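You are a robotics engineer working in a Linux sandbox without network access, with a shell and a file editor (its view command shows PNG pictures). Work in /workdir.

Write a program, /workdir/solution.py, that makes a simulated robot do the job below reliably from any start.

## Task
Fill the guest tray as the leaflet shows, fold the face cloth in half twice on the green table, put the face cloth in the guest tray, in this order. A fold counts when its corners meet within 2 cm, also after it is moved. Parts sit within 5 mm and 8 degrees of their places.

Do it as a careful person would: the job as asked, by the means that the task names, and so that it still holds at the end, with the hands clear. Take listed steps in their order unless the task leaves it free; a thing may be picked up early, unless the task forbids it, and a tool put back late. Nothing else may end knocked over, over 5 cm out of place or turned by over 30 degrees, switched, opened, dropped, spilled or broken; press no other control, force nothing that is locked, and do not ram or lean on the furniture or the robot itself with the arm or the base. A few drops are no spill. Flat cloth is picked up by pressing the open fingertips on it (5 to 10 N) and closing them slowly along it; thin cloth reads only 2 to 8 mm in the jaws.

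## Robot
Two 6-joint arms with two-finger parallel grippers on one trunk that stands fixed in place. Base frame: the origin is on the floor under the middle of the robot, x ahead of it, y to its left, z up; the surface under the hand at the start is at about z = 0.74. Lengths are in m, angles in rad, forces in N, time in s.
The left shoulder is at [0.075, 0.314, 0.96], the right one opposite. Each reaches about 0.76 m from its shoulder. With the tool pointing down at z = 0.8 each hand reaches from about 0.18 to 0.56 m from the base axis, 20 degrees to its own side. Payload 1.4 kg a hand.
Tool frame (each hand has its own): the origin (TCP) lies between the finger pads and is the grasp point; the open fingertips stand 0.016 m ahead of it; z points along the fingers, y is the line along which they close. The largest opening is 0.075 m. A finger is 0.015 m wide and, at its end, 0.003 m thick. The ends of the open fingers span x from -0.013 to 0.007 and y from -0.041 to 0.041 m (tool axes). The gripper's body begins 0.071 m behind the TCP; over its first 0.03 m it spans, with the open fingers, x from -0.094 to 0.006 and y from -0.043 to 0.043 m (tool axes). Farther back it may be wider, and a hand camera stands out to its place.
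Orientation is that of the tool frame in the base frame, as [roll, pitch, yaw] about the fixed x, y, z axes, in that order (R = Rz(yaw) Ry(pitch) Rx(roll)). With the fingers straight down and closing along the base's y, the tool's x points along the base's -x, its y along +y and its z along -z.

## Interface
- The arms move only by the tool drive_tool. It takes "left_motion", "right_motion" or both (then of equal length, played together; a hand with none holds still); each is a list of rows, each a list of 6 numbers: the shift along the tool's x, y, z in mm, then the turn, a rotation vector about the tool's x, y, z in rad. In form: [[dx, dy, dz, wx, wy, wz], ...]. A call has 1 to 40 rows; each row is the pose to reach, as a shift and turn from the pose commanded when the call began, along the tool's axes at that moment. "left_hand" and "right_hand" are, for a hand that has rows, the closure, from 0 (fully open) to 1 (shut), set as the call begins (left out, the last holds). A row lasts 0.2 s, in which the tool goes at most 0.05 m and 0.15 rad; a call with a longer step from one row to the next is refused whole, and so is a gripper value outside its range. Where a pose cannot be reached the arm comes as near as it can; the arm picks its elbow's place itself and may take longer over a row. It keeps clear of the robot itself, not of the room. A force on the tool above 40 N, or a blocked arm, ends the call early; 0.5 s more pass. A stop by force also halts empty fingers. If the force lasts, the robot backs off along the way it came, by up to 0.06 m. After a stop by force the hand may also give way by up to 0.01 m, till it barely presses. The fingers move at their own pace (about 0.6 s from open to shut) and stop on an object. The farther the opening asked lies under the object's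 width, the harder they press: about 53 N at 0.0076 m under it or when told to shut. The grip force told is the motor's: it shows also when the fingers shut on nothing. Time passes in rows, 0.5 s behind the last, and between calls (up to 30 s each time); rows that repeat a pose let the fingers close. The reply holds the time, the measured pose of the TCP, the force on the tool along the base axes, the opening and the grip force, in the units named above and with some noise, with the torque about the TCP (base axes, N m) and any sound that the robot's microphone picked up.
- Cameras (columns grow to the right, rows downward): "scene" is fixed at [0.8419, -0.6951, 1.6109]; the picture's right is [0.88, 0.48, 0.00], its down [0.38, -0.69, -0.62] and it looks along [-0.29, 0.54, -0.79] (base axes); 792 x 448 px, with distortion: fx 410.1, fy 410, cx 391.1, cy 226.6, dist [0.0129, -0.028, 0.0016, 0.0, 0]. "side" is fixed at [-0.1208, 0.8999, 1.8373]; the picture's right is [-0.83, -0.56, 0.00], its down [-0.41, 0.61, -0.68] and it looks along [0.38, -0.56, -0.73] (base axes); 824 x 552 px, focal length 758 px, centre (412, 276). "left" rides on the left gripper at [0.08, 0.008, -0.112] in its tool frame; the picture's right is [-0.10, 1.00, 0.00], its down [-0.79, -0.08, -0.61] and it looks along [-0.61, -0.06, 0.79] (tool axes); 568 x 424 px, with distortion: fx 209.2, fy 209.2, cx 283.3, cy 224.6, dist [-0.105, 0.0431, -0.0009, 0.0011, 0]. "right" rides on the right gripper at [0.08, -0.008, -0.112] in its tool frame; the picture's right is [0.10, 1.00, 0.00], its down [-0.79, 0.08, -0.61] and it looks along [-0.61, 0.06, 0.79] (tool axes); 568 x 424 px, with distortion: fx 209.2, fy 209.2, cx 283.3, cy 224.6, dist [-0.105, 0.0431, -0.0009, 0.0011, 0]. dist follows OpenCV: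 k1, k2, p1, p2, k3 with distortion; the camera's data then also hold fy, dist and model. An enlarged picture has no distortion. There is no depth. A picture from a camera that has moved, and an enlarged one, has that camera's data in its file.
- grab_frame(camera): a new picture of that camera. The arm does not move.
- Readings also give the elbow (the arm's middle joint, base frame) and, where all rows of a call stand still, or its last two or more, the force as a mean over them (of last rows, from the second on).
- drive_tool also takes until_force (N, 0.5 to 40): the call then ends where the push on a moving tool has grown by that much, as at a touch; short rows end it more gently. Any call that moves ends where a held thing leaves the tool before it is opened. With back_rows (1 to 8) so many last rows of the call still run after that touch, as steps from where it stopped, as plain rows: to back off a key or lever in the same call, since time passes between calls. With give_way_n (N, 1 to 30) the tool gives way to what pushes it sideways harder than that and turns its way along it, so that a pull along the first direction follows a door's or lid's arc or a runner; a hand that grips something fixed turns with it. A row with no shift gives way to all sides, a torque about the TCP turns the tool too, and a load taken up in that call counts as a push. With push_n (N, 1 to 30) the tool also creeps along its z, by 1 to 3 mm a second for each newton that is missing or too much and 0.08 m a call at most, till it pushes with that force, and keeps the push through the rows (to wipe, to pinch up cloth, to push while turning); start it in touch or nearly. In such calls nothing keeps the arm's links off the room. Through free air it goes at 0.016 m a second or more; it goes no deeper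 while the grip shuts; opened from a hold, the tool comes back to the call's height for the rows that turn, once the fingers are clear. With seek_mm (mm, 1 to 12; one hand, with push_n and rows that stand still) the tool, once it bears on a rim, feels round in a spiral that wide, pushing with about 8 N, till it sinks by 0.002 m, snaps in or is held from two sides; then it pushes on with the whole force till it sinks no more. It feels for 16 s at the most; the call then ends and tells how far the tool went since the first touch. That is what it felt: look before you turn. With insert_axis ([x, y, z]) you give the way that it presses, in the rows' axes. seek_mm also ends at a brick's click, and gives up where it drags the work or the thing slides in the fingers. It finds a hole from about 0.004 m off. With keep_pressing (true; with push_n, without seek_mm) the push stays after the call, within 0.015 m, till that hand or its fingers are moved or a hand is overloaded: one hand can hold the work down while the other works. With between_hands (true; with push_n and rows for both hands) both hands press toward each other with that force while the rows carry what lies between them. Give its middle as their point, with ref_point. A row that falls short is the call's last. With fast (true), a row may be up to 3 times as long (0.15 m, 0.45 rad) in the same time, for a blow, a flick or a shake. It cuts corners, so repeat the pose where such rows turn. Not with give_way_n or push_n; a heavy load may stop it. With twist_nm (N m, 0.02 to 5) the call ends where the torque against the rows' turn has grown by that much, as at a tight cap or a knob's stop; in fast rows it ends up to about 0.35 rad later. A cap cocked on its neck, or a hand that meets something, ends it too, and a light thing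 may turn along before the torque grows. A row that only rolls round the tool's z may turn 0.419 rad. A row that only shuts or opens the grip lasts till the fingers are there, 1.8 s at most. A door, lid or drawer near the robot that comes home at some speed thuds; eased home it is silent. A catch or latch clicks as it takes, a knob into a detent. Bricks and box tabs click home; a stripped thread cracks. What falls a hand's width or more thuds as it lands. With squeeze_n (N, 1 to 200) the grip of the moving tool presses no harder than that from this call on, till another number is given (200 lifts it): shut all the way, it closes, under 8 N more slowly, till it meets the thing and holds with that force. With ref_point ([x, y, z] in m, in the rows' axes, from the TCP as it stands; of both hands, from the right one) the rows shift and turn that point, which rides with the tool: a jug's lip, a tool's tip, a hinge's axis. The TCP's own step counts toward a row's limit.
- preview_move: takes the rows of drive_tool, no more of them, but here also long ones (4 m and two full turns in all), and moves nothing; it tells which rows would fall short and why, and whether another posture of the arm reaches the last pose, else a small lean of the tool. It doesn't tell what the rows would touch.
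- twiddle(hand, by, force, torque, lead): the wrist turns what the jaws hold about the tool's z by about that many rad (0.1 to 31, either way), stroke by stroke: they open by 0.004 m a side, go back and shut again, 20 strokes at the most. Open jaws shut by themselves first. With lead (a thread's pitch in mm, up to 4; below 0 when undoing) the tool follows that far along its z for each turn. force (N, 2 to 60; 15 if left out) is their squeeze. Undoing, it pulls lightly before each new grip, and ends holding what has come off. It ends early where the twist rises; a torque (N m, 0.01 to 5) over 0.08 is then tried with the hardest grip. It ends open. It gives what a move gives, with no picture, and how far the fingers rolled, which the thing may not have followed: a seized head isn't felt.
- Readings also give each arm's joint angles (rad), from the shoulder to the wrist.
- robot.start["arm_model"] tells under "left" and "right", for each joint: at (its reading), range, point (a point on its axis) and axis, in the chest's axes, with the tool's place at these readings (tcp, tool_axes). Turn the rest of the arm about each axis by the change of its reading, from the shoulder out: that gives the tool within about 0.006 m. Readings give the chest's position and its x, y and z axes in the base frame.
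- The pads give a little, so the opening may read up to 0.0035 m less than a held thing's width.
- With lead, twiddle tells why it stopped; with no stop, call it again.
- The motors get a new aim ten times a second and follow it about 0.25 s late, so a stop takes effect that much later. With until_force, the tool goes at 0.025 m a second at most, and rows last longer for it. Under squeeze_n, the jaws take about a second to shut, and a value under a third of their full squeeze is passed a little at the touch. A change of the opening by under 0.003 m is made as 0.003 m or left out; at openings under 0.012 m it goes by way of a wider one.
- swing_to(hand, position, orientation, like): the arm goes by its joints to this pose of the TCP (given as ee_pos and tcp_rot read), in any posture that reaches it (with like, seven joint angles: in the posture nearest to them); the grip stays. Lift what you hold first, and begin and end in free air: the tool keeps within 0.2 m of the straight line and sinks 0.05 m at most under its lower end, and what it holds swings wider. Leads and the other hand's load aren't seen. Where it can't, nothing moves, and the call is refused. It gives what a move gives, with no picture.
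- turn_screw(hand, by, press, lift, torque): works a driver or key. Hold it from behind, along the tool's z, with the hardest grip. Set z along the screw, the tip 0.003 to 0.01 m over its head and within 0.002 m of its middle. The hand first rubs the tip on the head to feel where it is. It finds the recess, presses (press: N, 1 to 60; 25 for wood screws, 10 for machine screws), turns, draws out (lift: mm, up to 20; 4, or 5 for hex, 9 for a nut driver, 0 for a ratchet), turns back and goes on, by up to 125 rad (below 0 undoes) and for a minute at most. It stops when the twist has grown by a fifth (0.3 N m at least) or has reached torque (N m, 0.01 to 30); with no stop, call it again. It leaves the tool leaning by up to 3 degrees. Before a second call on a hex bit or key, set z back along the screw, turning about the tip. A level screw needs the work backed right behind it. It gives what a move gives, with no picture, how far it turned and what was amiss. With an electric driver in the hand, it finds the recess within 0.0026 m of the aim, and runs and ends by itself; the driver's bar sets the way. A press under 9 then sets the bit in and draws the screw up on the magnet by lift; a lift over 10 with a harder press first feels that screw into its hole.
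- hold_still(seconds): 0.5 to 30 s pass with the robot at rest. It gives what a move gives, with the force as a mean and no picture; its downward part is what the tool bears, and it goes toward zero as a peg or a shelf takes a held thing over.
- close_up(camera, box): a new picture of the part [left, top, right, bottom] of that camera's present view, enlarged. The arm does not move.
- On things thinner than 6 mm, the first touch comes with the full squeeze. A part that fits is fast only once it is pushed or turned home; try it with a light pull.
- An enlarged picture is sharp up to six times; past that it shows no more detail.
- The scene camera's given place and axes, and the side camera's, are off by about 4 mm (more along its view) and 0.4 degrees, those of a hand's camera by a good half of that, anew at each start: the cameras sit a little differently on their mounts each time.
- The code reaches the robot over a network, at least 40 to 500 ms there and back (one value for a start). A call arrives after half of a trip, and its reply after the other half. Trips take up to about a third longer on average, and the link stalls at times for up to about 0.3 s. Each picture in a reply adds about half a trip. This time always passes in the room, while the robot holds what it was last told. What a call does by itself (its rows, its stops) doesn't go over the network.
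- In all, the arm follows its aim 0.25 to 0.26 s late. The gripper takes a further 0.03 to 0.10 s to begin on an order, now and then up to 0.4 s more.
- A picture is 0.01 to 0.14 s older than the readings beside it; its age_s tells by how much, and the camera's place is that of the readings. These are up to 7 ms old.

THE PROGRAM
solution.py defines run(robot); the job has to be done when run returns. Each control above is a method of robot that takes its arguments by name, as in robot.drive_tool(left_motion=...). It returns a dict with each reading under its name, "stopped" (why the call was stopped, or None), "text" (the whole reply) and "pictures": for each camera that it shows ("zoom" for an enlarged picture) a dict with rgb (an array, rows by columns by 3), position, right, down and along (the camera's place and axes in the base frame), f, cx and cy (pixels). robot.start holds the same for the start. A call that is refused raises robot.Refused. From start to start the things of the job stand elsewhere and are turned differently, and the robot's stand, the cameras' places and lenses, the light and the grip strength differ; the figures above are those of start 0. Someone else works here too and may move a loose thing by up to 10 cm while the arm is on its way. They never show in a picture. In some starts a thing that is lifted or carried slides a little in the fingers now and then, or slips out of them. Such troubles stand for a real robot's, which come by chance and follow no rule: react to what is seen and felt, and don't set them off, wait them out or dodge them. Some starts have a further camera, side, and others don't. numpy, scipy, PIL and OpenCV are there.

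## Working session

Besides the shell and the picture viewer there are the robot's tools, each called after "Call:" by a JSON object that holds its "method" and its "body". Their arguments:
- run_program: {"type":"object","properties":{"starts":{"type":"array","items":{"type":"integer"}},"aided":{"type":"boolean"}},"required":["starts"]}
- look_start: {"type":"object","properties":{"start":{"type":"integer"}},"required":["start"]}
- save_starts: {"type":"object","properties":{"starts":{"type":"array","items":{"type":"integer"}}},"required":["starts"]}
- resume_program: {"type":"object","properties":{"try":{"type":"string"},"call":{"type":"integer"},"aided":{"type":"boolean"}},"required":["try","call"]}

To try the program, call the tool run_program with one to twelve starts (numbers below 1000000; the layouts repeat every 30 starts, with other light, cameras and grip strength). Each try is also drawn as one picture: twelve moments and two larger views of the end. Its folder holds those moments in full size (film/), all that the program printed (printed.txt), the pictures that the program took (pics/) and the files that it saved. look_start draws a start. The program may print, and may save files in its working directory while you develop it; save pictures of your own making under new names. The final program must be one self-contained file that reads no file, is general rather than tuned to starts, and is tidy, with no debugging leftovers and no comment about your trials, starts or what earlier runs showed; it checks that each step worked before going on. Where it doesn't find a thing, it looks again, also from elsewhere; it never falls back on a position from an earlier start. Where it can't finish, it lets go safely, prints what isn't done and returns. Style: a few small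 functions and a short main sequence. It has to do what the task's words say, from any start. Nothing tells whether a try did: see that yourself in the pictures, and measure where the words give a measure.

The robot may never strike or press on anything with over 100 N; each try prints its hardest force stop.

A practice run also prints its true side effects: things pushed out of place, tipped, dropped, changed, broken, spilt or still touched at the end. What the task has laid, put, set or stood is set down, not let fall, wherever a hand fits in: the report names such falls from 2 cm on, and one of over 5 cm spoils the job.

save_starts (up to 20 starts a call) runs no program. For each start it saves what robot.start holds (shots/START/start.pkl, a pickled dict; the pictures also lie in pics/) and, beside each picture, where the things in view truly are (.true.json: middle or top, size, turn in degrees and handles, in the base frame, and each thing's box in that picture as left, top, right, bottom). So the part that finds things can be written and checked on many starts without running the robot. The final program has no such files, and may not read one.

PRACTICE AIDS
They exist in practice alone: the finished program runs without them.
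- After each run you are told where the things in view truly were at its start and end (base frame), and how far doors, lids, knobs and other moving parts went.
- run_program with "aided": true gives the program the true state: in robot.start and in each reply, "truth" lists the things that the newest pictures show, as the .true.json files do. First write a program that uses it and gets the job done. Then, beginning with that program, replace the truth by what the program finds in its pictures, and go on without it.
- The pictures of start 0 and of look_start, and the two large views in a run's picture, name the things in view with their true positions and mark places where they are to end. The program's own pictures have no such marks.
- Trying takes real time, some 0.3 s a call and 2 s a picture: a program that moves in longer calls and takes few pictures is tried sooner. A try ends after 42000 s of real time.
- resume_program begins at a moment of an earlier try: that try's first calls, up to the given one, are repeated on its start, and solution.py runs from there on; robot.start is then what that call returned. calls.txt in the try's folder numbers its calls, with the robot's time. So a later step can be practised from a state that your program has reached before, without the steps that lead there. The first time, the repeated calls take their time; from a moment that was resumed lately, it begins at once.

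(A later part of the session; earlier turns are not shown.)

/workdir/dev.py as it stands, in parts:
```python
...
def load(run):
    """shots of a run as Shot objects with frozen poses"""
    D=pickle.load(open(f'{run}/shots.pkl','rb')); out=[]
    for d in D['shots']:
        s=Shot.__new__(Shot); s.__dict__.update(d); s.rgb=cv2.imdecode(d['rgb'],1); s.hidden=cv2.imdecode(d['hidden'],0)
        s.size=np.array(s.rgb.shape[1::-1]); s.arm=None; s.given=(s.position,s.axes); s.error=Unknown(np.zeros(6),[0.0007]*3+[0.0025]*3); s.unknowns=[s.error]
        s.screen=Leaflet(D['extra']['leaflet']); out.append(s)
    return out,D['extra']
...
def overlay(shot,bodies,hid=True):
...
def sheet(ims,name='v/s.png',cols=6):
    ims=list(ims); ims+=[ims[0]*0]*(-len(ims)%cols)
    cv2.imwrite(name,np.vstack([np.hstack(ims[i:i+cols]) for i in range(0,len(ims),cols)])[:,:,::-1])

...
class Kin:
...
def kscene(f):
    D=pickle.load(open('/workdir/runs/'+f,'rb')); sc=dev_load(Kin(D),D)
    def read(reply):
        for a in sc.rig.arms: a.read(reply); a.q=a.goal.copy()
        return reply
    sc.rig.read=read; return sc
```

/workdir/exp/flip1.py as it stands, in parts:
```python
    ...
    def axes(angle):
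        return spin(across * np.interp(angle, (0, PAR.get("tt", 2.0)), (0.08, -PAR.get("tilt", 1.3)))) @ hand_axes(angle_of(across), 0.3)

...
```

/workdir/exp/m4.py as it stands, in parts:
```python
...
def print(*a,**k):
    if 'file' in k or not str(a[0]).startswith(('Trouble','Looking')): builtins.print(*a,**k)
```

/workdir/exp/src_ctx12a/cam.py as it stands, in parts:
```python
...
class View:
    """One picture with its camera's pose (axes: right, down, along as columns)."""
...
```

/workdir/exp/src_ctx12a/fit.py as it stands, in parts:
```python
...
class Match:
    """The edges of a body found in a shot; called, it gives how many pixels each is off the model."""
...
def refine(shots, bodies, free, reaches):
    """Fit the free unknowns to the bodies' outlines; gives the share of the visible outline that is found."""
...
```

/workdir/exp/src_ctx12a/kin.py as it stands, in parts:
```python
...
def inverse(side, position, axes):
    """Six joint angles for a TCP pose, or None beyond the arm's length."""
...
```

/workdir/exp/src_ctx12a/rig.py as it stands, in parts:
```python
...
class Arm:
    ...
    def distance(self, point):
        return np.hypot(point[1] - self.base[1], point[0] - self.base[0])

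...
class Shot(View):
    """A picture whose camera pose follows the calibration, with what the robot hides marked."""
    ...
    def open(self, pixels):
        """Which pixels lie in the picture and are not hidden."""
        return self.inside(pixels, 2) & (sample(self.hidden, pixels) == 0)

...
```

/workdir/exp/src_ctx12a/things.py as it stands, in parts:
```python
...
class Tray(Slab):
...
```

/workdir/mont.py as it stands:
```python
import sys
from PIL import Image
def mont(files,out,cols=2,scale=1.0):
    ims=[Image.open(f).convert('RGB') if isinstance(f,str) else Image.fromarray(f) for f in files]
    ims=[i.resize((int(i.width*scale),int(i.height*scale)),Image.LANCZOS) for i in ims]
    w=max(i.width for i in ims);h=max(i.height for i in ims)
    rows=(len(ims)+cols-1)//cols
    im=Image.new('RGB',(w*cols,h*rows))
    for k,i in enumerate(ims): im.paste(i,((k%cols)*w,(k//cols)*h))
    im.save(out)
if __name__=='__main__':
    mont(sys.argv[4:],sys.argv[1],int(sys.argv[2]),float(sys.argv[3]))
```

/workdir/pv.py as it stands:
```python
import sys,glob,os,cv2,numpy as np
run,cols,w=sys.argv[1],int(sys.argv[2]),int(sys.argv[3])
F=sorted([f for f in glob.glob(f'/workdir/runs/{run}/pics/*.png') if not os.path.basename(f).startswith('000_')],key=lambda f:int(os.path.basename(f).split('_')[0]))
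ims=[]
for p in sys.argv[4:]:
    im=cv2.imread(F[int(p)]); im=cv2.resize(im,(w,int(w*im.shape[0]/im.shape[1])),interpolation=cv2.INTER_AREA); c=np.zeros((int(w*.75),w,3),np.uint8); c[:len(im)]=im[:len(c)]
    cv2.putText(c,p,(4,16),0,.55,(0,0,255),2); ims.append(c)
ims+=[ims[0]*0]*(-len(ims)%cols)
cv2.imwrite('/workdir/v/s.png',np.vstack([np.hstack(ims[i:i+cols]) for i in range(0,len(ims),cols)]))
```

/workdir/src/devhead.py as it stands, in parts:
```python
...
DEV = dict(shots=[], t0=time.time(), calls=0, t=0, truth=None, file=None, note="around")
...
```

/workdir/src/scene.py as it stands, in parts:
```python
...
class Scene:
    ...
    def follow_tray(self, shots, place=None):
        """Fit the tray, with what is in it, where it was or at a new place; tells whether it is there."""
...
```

```bash
cd /workdir && grep -h "\] tray" runs/069_start50/log.txt | awk '{print $1,$3,$5,$6,$7,$8}' | awk 'NR%3==0' | tail -42 | paste - - ; python3 pv.py 069_start50 3 520 320 322 340 341 349 517; cat src/fit.py src/things.py
```

```text
[c626 p163] 0.6667 [0.5045, -0.1382, 3.2312]	[c648 p171] 0.3846 [0.5045, -0.1381, 3.2312]
[c683 p183] 0.5696 [0.5053, -0.1495, 3.2302]	[c722 p191] 0.6483 [0.505, -0.1385, 3.2303]
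[c744 p199] 0.5286 [0.5046, -0.1376, 3.2325]	[c768 p207] 0.7368 [0.5057, -0.1386, 3.2302]
[c798 p217] 0.7763 [0.505, -0.1384, 3.2311]	[c849 p226] 0.6744 [0.505, -0.1384, 3.2304]
[c960 p257] 0.7845 [0.505, -0.1384, 3.2301]	[c1026 p279] 0.9091 [0.5079, -0.1457, 3.2346]
[c1058 p290] 0.5467 [0.5046, -0.1434, 3.2315]	[c1080 p298] 0.641 [0.5037, -0.1443, 3.2386]
[c1118 p306] 0.68 [0.5077, -0.1444, 3.231]	[c1153 p318] 0.2698 [0.5051, -0.1431, 3.2317]
[c1169 p322] 0.3558 [0.5059, -0.1448, 3.24]	[c1206 p337] 0.6003 [0.5055, -0.1449, 3.2367]
[c1238 p348] 0.6203 [0.5055, -0.1449, 3.2363]	[c1260 p357] 0.6235 [0.5055, -0.1449, 3.2368]
[c1282 p366] 0.6089 [0.5055, -0.1449, 3.237]	[c1304 p375] 0.5963 [0.5055, -0.1449, 3.2368]
[c1326 p384] 0.6097 [0.5055, -0.1449, 3.2369]	[c1348 p393] 0.6215 [0.5055, -0.1449, 3.237]
[c1370 p402] 0.6019 [0.5055, -0.1449, 3.2367]	[c1406 p413] 0.6065 [0.5055, -0.1449, 3.2369]
[c1428 p422] 0.6041 [0.5055, -0.1448, 3.2368]	[c1450 p431] 0.6102 [0.5055, -0.1449, 3.2369]
[c1472 p440] 0.5983 [0.5055, -0.1449, 3.237]	[c1494 p449] 0.5981 [0.5055, -0.1448, 3.2374]
[c1516 p458] 0.6022 [0.5055, -0.1448, 3.2371]	[c1538 p467] 0.6137 [0.5055, -0.1448, 3.2368]
[c1560 p476] 0.6023 [0.5055, -0.1449, 3.237]	[c1582 p485] 0.6075 [0.5055, -0.145, 3.2368]
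[c1604 p494] 0.6051 [0.5055, -0.1449, 3.2369]	[c1642 p505] 0.6105 [0.5056, -0.1449, 3.2371]
[c1664 p514] 0.5957 [0.5055, -0.1449, 3.237]	[c1675 p517] 0.5079 [0.5102, -0.145, 3.2345]
[c1704 p526] 0.7542 [0.5059, -0.1451, 3.2368]	[c1722 p529] 0.7798 [0.506, -0.1449, 3.2376]
[c1755 p538] 0.6317 [0.5056, -0.1449, 3.2371]	[c1764 p541] 0.8289 [0.5093, -0.1443, 3.2337]
[c1805 p553] 0.7473 [0.5056, -0.1449, 3.2379]	[c1873 p567] 0.7516 [0.5056, -0.1448, 3.2377]


# ------------------------------------------------------- colours and outlines

def chroma(rgb):
    """Log ratios of red and of blue to green, and log brightness."""
    logs = np.log(np.asarray(rgb, np.float32) + 6)
    return np.stack([logs[..., 0] - logs[..., 1], logs[..., 2] - logs[..., 1], logs[..., 1]], -1)


def table_tint(shot, known):
    """The table's colour in a picture: the commonest one ahead of the robot, or the one nearest to the known."""
    pixels = block((0, 0), shot.size - 1, 6)
    ground = shot.on_level(pixels, TABLE_Z)
    ahead = shot.open(pixels) & (np.abs(ground[:, 0] - 0.58) < 0.3) & (np.abs(ground[:, 1]) < 0.45)
    colours = chroma(sample(shot.smooth, pixels[ahead]))
    colours = colours[(colours[:, 2] > 4.0) & (colours[:, 2] < 5.5)]
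    if known is None:
        counts, a, b = np.histogram2d(colours[:, 0], colours[:, 1], 80, [[-0.7, 0.2], [-0.8, 0.3]])
        greenness = ramp(-a[:-1, None] - b[None, :-1], 0.1, 0.3)
        i, j = np.unravel_index((ndimage.gaussian_filter(counts, 2) * greenness).argmax(), counts.shape)
        known = np.array([a[i], b[j], 5.0], np.float32)
    near = colours[(np.abs(colours[:, 0] - known[0]) < 0.05) & (np.abs(colours[:, 1] - known[1]) < 0.1)]
    return np.median(near, 0) if len(near) > 100 else known


def first(pair):
    return pair[0]


def ramp(x, zero, one):
    return np.clip((x - zero) / (one - zero), 0, 1)


def band(x, a, b, c, d):
    return ramp(x, a, b) * ramp(x, d, c)


def is_table(c):
    return ramp(c[..., 0] + 0.3 * np.maximum(c[..., 1], -0.1), 0.13, 0.07) * ramp(np.abs(c[..., 1]), 0.32, 0.22)


def is_wood(c):
    return ramp(c[..., 0], 0.14, 0.24) * ramp(c[..., 0], 0.75, 0.6) * ramp(c[..., 1], 0.05, -0.05)


def is_cloth(c):
    return ramp(c[..., 0], 0.04, 0.12) * ramp(c[..., 0], 0.7, 0.55) * ramp(c[..., 1], 0.28, 0.4)


def oblong(x, y):
    return np.array([[x, y], [-x, y], [-x, -y], [x, -y]]) / 2


def at_level(xy, z):
    xy = np.asarray(xy, float)[..., :2]
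    return np.concatenate([xy, np.broadcast_to(z, xy.shape[:-1])[..., None]], -1)


def along_loop(loop, step):
    """Evenly spaced points on a closed line, and its tangents there."""
    legs = np.roll(loop, -1, 0) - loop
    ends = np.cumsum(np.linalg.norm(legs, axis=1))
    at = np.arange(step / 2, ends[-1], step)
    i = np.searchsorted(ends, at)
    return loop[i] + legs[i] - unit(legs[i]) * (ends[i] - at)[:, None], unit(legs[i])


def silhouette(corners, eye, step):
    """Points and anticlockwise tangents of a convex body's outline as seen from the eye."""
    sight = unit(unit(corners - eye).mean(0))
    across = np.linalg.svd(sight[None])[2][1]
    flat = (corners - eye) @ np.array([across, np.cross(across, sight), sight]).T
    hull = cv2.convexHull((1000 * flat[:, :2] / np.maximum(flat[:, 2:], 1e-3)).astype(np.float32), returnPoints=False)
    return along_loop(corners[hull[:, 0]], step)


def find_edges(shot, points, tangents, reach, score):
    """Search across an outline for edges whose inner and outer colours score; indices, pixels and normals."""
    pixels = shot.project(points)
    normals = unit(shot.project(points + 1e-4 * tangents) - pixels)[:, ::-1] * [-1, 1]
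    gap = 5
    offsets = np.arange(-int(2 * reach) - gap, int(2 * reach) + gap + 1) / 2
    lines = pixels[:, None] + offsets[:, None] * normals[:, None]
    rgb, colours, free = sample(shot.smooth, lines), shot.colours(lines), shot.open(lines)
    slope = np.linalg.norm(rgb[:, gap + 1:1 - gap] - rgb[:, gap - 1:-1 - gap], axis=-1)
    peak = (slope >= ndimage.maximum_filter1d(slope, 3, axis=1)) & free[:, :-2 * gap] & free[:, 2 * gap:]
    peak[:, [0, -1]] = False
    merit = peak * score(colours[:, :-2 * gap], colours[:, 2 * gap:]) * slope / (slope + 6)
    merit /= 1 + 0.5 * (offsets[gap:-gap] / reach) ** 2
    rows = np.flatnonzero(merit.max(1) > 0.2)
    best = merit.argmax(1)[rows]
    a, b, c = (slope[rows, best + k] for k in (-1, 0, 1))
    shift = offsets[best + gap] + 0.25 * (c - a) / np.maximum(2 * b - a - c, 1e-6)
    return rows, pixels[rows] + shift[:, None] * normals[rows], normals[rows]


class Match:
    """The edges of a body found in a shot; called, it gives how many pixels each is off the model."""

    def __init__(self, shot, body, reach):
        self.shot, self.body, self.unknowns = shot, body, shot.unknowns + [body.place]
        origin, axes = body.pose()
        found, self.expected = [], 0
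        for points, tangents, score in body.outlines((shot.position - origin) @ axes):
            world = points @ axes.T + origin
            rows, pixels, normals = find_edges(shot, world, tangents @ axes.T, reach, score)
            found.append((points[rows], pixels, normals))
            self.expected += shot.open(shot.project(world)).sum()
        self.points, self.pixels, self.normals = map(np.concatenate, zip(*found))

    def __call__(self):
        origin, axes = self.body.pose()
        return np.sum((self.shot.project(self.points @ axes.T + origin, self.shot.pose()) - self.pixels) * self.normals, 1)


def adjust(matches, free, noise):
    """One robust Gauss-Newton step of the free unknowns."""
    firsts = dict(zip(free, np.cumsum([0] + [len(u.value) for u in free])))
    slope = np.concatenate([(u.value - u.prior) / u.spread for u in free])
    curve = np.eye(len(slope))
    for match in matches:
        miss, index, columns = match(), [], []
        for u in filter(firsts.__contains__, match.unknowns):
            for i in range(len(u.value)):
                u.value[i] += 1e-6
                columns.append((match() - miss) * 1e6 * u.spread[i])
                u.value[i] -= 1e-6
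                index.append(firsts[u] + i)
        if index:
            weighted = np.array(columns) / (noise ** 2 + miss ** 2) / 3
            curve[np.ix_(index, index)] += weighted @ np.array(columns).T
            slope[index] += weighted @ miss
    step = np.linalg.solve(curve, slope)
    for u in free:
        u.value -= step[firsts[u]:firsts[u] + len(u.value)] * u.spread


def refine(shots, bodies, free, reaches):
    """Fit the free unknowns to the bodies' outlines; gives the share of the visible outline that is found."""
    for reach in reaches:
        matches = [Match(shot, body, reach) for shot in shots for body in bodies]
        for _ in range(3 if free else 0):
            adjust(matches, list(dict.fromkeys(free)), reach / 6)
        for shot in shots:
            shot.position, shot.axes = shot.pose()
    return sum(np.sum(np.abs(match()) < 1.5) for match in matches) / max(sum(m.expected for m in matches), 12)


# -------------------------------------------------------- table, tray, leaflet

class Slab:
    """Something that stands level, at x, y and a turn."""

    def __init__(self, place):
        self.place = Unknown(place, [0.02, 0.02, 0.1])

    def pose(self):
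        return at_level(self.place.value, TABLE_Z), turn(2, self.place.value[2])

    def world(self, points):
        origin, axes = self.pose()
        return np.asarray(points) @ axes.T + origin

    def local(self, points):
        origin, axes = self.pose()
        return (points - origin) @ axes


def box_distance(points, low, high):
    out = np.maximum(np.subtract(low, points), points - high)
    return np.linalg.norm(np.maximum(out, 0), axis=-1) + np.minimum(out.max(-1), 0)


class Table(Slab):
    size = np.array([0.7, 0.9])

    def outlines(self, eye):
        return [(*along_loop(at_level(oblong(*self.size), -0.001), 0.012),
                 lambda inner, outer: is_table(inner) * ramp(outer[..., 0], 0.15, 0.3))]

    def inset(self, points):
        """How far points lie inside the table's edge."""
        return -box_distance(self.local(at_level(points, TABLE_Z))[..., :2], -self.size / 2, self.size / 2)


class Tray(Slab):
    size, height, deck, floor, bay = np.array([0.216, 0.32]), 0.026, 0.018, 0.006, (0.0, -0.052)
    pockets = {"dish": (-0.06, 0.1, 0.029), "pot": (0.02, 0.124, 0.021),
               "candle": (0.074, 0.082, 0.0185), "balm": (0.008, 0.068, 0.009)}
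    corners = np.concatenate([at_level(oblong(*size), 0.0), at_level(oblong(*size), height - 0.0004)])

    def __init__(self, place, filled=()):
        super().__init__(place)
        self.filled = filled

    def covers(self, points, margin=0.0):
        return box_distance(self.local(points)[..., :2], -self.size / 2, self.size / 2) < margin

    def rim(self, name):
        x, y, radius = self.pockets[name]
        return at_level(ring(radius) + [x, y], self.deck)

    def outlines(self, eye):
        def sunk(inner, outer):
            return is_wood(outer) * ramp(outer[..., 2] - inner[..., 2], 0.03, 0.2) * ramp(inner[..., 0], 0.14, 0.24)
        return [(*silhouette(self.corners, eye, 0.006), lambda inner, outer: is_wood(inner) * is_table(outer)),
                *[(*along_loop(self.rim(name), 0.003), sunk) for name in self.pockets if name not in self.filled]]

    def clearance(self, points):
        """Distance to the rim and to the deck with the pockets."""
        p = self.local(points)
        x, y = self.size / 2
        mirrored = np.concatenate([np.abs(p[..., :2]), p[..., 2:]], -1)
        return np.minimum.reduce([box_distance(mirrored, (x - 0.008, -y, -1), (x, y, self.height)),
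                                  box_distance(mirrored, (-x, y - 0.008, -1), (x, y, self.height)),
                                  box_distance(p, (-x, 0.048, -1), (x, y, self.deck))])


class Leaflet(Slab):
    sheet = np.array([[-0.096, -0.21, 0], [-0.096, 0.21, 0], [0.04, 0.21, 0.265], [0.04, -0.21, 0.265]])

    def corners(self):
        return self.world(np.r_[along_loop(self.sheet, 0.05)[0], self.sheet, [[0.096, -0.21, 0], [0.096, 0.21, 0]]])

    def clearance(self, points):
        x, y, z = np.moveaxis(self.local(points), -1, 0)
        return np.maximum.reduce([np.abs(y) - 0.21, z - 0.265, x - 0.096, 0.457 * z - 0.89 * (x + 0.096)])


def find_oblong(shots, evidence, size, z, turns):
    """The place of an oblong that has the evidence inside it and not around it."""
    step = 0.005
    grid = np.stack(np.meshgrid(np.arange(0, 1.2, step), np.arange(-0.75, 0.75, step), indexing="ij"), -1)
    votes, count = np.zeros((2, *grid.shape[:2]), np.float32)
    for shot in shots:
        pixels = shot.project(at_level(grid, z))
        votes += (evidence(shot.colours(pixels)) - 0.4) * shot.open(pixels)
        count += shot.open(pixels)
    span = np.arange(-int(0.6 * np.hypot(*size) / step), int(0.6 * np.hypot(*size) / step) + 1) * step
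    best = []
    for angle in turns:
        local = np.stack(np.meshgrid(span, span, indexing="ij"), -1) @ turn(2, angle)[:2, :2]
        out = box_distance(local, -size / 2, size / 2)
        pattern = (-np.sign(out) * (np.abs(out + 0.01) < 0.035)).astype(np.float32)
        score = cv2.filter2D(votes / np.maximum(count, 1), -1, pattern, borderType=cv2.BORDER_CONSTANT)
        best.append((score.max(), *grid.reshape(-1, 2)[score.argmax()], angle))
    return max(best)[1:]


def find_table(shots):
    """The table's place, from the first of the shots alone or else from all."""
    for some in (shots[:1], shots):
        table = Table(find_oblong(some, is_table, Table.size, TABLE_Z, np.radians(np.arange(-20, 21, 4))))
        if refine(shots[:1], [table], [table.place], (12, 6, 3)) > 0.15:
            break
    return table


def find_leaflet(shots, table):
    """The place where the sheet covers the table and has table or floor around it."""
    places = block((-0.05, -0.3, -0.07), (0.3, 0.3, 0.07), 0.01) * [1, 1, 3] + table.place.value
    middle = Leaflet.sheet.mean(0)
    score = 0
    for shot in shots:
        c = shot.colours()
        ground = np.maximum(is_table(c * [1.3, 1.3, 1]), ramp(c[..., 0], 0.5, 0.7)).astype(np.float32)
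        for grow, sign in ((0.94, -1), (1.06, 1)):
            x, y, z = (middle + grow * (along_loop(Leaflet.sheet, 0.03)[0] - middle)).T
            cos, sin = np.cos(places[:, 2:]), np.sin(places[:, 2:])
            pixels = shot.project(np.stack([places[:, :1] + cos * x - sin * y, places[:, 1:2] + sin * x + cos * y,
                                            TABLE_Z + z + 0 * cos], -1))
            score = score + sign * np.sum((sample(ground, pixels) - 0.5) * shot.open(pixels), 1)
    return Leaflet(places[score.argmax()])


def find_tray(shots):
    """The tray's place; its pockets tell which way round it stands."""
    x, y, angle = find_oblong(shots, is_wood, Tray.size, TABLE_Z + 0.015, np.radians(np.arange(0, 180, 3)))
    trays = [Tray((x, y, angle + flip)) for flip in (0, np.pi)]
    shares = [np.mean([refine([shot], [own := Tray(tray.place.value)], [own.place], (8, 4, 2)) for shot in shots]) for tray in trays]
    log("tray shares", shares)
    return trays[np.argmax(shares)]
```

View /workdir/v/s.png

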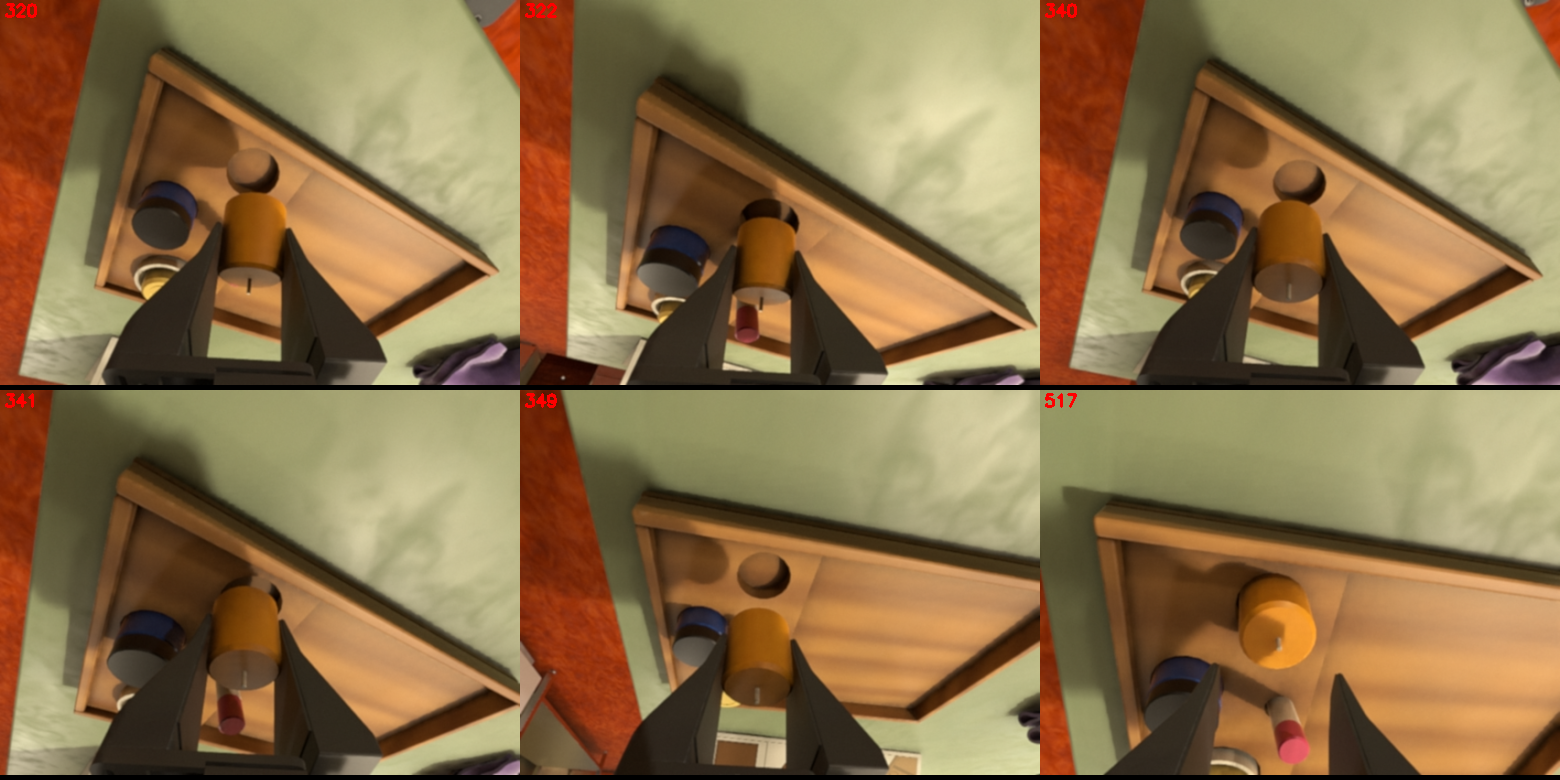

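```bash
cd /workdir && sed -n 60,120p dev.py; ls runs/069_start50/pics | sed -n '20,23p'; cat runs/069_start50/pics/$(ls runs/069_start50/pics | grep json | sed -n 30p) | head -c 600; echo; grep -h -B1 "TROUBLE the tray is not where" runs/069_start50/log.txt | grep "\] tray" | cut -c1-70 | head -8
```

```text
    T.setdefault('leaflet',dict(c=T['table']['c']+[.23,-.1,0],yaw=-90))
    yaw=lambda n:np.radians(T[n]['yaw'])
    sc=Scene(rig,Table([*T['table']['c'][:2],0]),Tray([*T['tray']['c'][:2],yaw('tray')]),Leaflet([*T['leaflet']['c'][:2],(yaw('leaflet')+np.pi/4)%(np.pi/2)-np.pi/4])); rig.screen=sc.leaflet
    for p in sc.parts: p.put(at_level(T[p.name]['c'],TABLE_Z),np.eye(3))
    h=sc.heap=Heap.__new__(Heap); C=np.array(T['cloth']['corners']+T['cloth']['own_corners'])[:,:2].astype(np.float32); H=cv2.convexHull(C)
    h.cells=np.array([[*g[:2],z] for g in sc.spots(.01) for d in [cv2.pointPolygonTest(H,tuple(g[:2]),True)+.015] if d>0 for z in np.arange(.744,min(T['cloth']['top_z'],.76+d),.01)]); h.tree=cKDTree(h.cells)
    return sc

class Kin:
    class Refused(Exception): pass
    def __init__(s,S): s.p={d['side']:d['sent'] for d in S['arms']}; s.g={k:.04 for k in s.p}; s.start=s.rep()
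    def rep(s):
        o=dict(t=0,text='t:',stopped=None)
        for k,p in s.p.items(): o.update({k+'_joint angles':np.insert(inverse(k,*p),2,0),k+'_finger_gap':max(s.g[k],.004),k+'_wrist_force':[0,0,0]})
        DEV['last']=o; return o
    def drive_tool(s,**k):
        for a in s.p:
            if a+'_motion' in k: r=np.array(k[a+'_motion'][-1]); p,R=s.p[a]; s.p[a]=(p+R@r[:3]/1000,R@spin(r[3:]))
            if a+'_hand' in k: s.g[a]=.075*(1-k[a+'_hand'])
        return s.rep()
    def __getattr__(s,n): return lambda **k:s.rep()
def kscene(f):
    D=pickle.load(open('/workdir/runs/'+f,'rb')); sc=dev_load(Kin(D),D)
    def read(reply):
        for a in sc.rig.arms: a.read(reply); a.q=a.goal.copy()
        return reply
    sc.rig.read=read; return sc
023_left.png
027_left.json
027_left.png
031_left.json
{"position": [0.302, 0.3588, 0.8917], "right": [-0.0276, 0.9991, -0.0334], "down": [0.4738, 0.0425, 0.8796], "along": [0.8802, 0.0085, -0.4745], "f": 209.2, "cx": 283.3, "cy": 224.6, "fy": 209.2, "dist": [-0.105, 0.0431, -0.0009, 0.0011, 0], "model": "radial", "age_s": 0.044}
[c1169 t2623 p322] tray 0.3558 [0.5059, -0.1448, 3.24]
[c1220 t2741 p341] tray 0.3289 [0.5063, -0.1448, 3.236]
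[c1242 t2789 p350] tray 0.2541 [0.5057, -0.1443, 3.2399]
[c1264 t2836 p359] tray 0.1707 [0.5049, -0.1444, 3.2407]
[c1286 t2884 p368] tray 0.2143 [0.5061, -0.1447, 3.2386]
[c1308 t2932 p377] tray 0.176 [0.5066, -0.1458, 3.2286]
[c1330 t2980 p386] tray 0.2969 [0.5062, -0.1451, 3.2407]
[c1352 t3028 p395] tray 0.2063 [0.5059, -0.1447, 3.2402]
```

```bash
cd /workdir && cat >> dev.py <<'E'

def reshot(sc,run,p,side=None,gap=.04):
    """Rebuild picture p of a run as a Shot, with the calibration of scene sc."""
    F=sorted([f for f in glob.glob(f'/workdir/runs/{run}/pics/*.png') if not os.path.basename(f).startswith('000_')],key=lambda f:int(os.path.basename(f).split('_')[0]))
    pic=json.load(open(F[p][:-3]+'json')); pic['rgb']=cv2.imread(F[p])[:,:,::-1].copy(); v=View(pic); rig=sc.rig; best=(9,None)
    if v.position[2]>1.45: return Shot(pic,rig,None)
    for a in rig.arms:
        a.q=a.parked.copy()
        R=v.axes@a.eye[1].T; U,_,Vt=np.linalg.svd(R); R=U@Vt; q=inverse(a.side,v.position-R@a.eye[0],R)
        if q is not None and side in(None,a.side) and np.all(q>a.limits[:,0]-.04) and np.all(q<a.limits[:,1]+.04): best=min(best,(a.distance(v.position),a,q),key=first)
    a=best[1]; a.q=best[2]; a.gap=gap
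    return Shot(pic,rig,a)
E
cat > t1.py <<'E'
exec(open('/workdir/dev.py').read())
run='069_start50'; f=sorted(glob.glob(f'runs/{run}/packet*.pkl'))[-1]; ims=[]
for p in (341,359,377):
    sc=kscene(f[5:]); sc.tray=Tray([.5055,-.1449,3.237]); sc.parts[3].stowed=sc.parts[4].stowed=False
    s=reshot(sc,run,p,'right',.034); DEV['say']=True; sc.follow_tray([s]); t=Tray(sc.tray.place.value,['dish','pot']); print(refine([s],[t],[t.place,s.error],(8,4,2.5)),s.error.value)
    im=overlay(s,[t]); m=Match(s,t,6)
    for v in m.pixels: cv2.circle(im,tuple(v.round().astype(int)),1,(255,0,0),-1)
    ims.append(im)
sheet(ims,cols=3)
E
python3 t1.py
```

```text
tray 0.2732 [0.5061, -0.1436, 3.2373]
0.2903225806451613 [-0.      0.0001 -0.0001 -0.0009  0.0012  0.0014]
tray 0.1964 [0.5062, -0.1454, 3.2375]
0.19161676646706588 [-0.      0.0005 -0.0003 -0.0011 -0.0002 -0.0002]
tray 0.1726 [0.5071, -0.146, 3.2277]
0.18452380952380953 [ 0.      0.0004 -0.0003 -0.0004 -0.0003 -0.0004]
```

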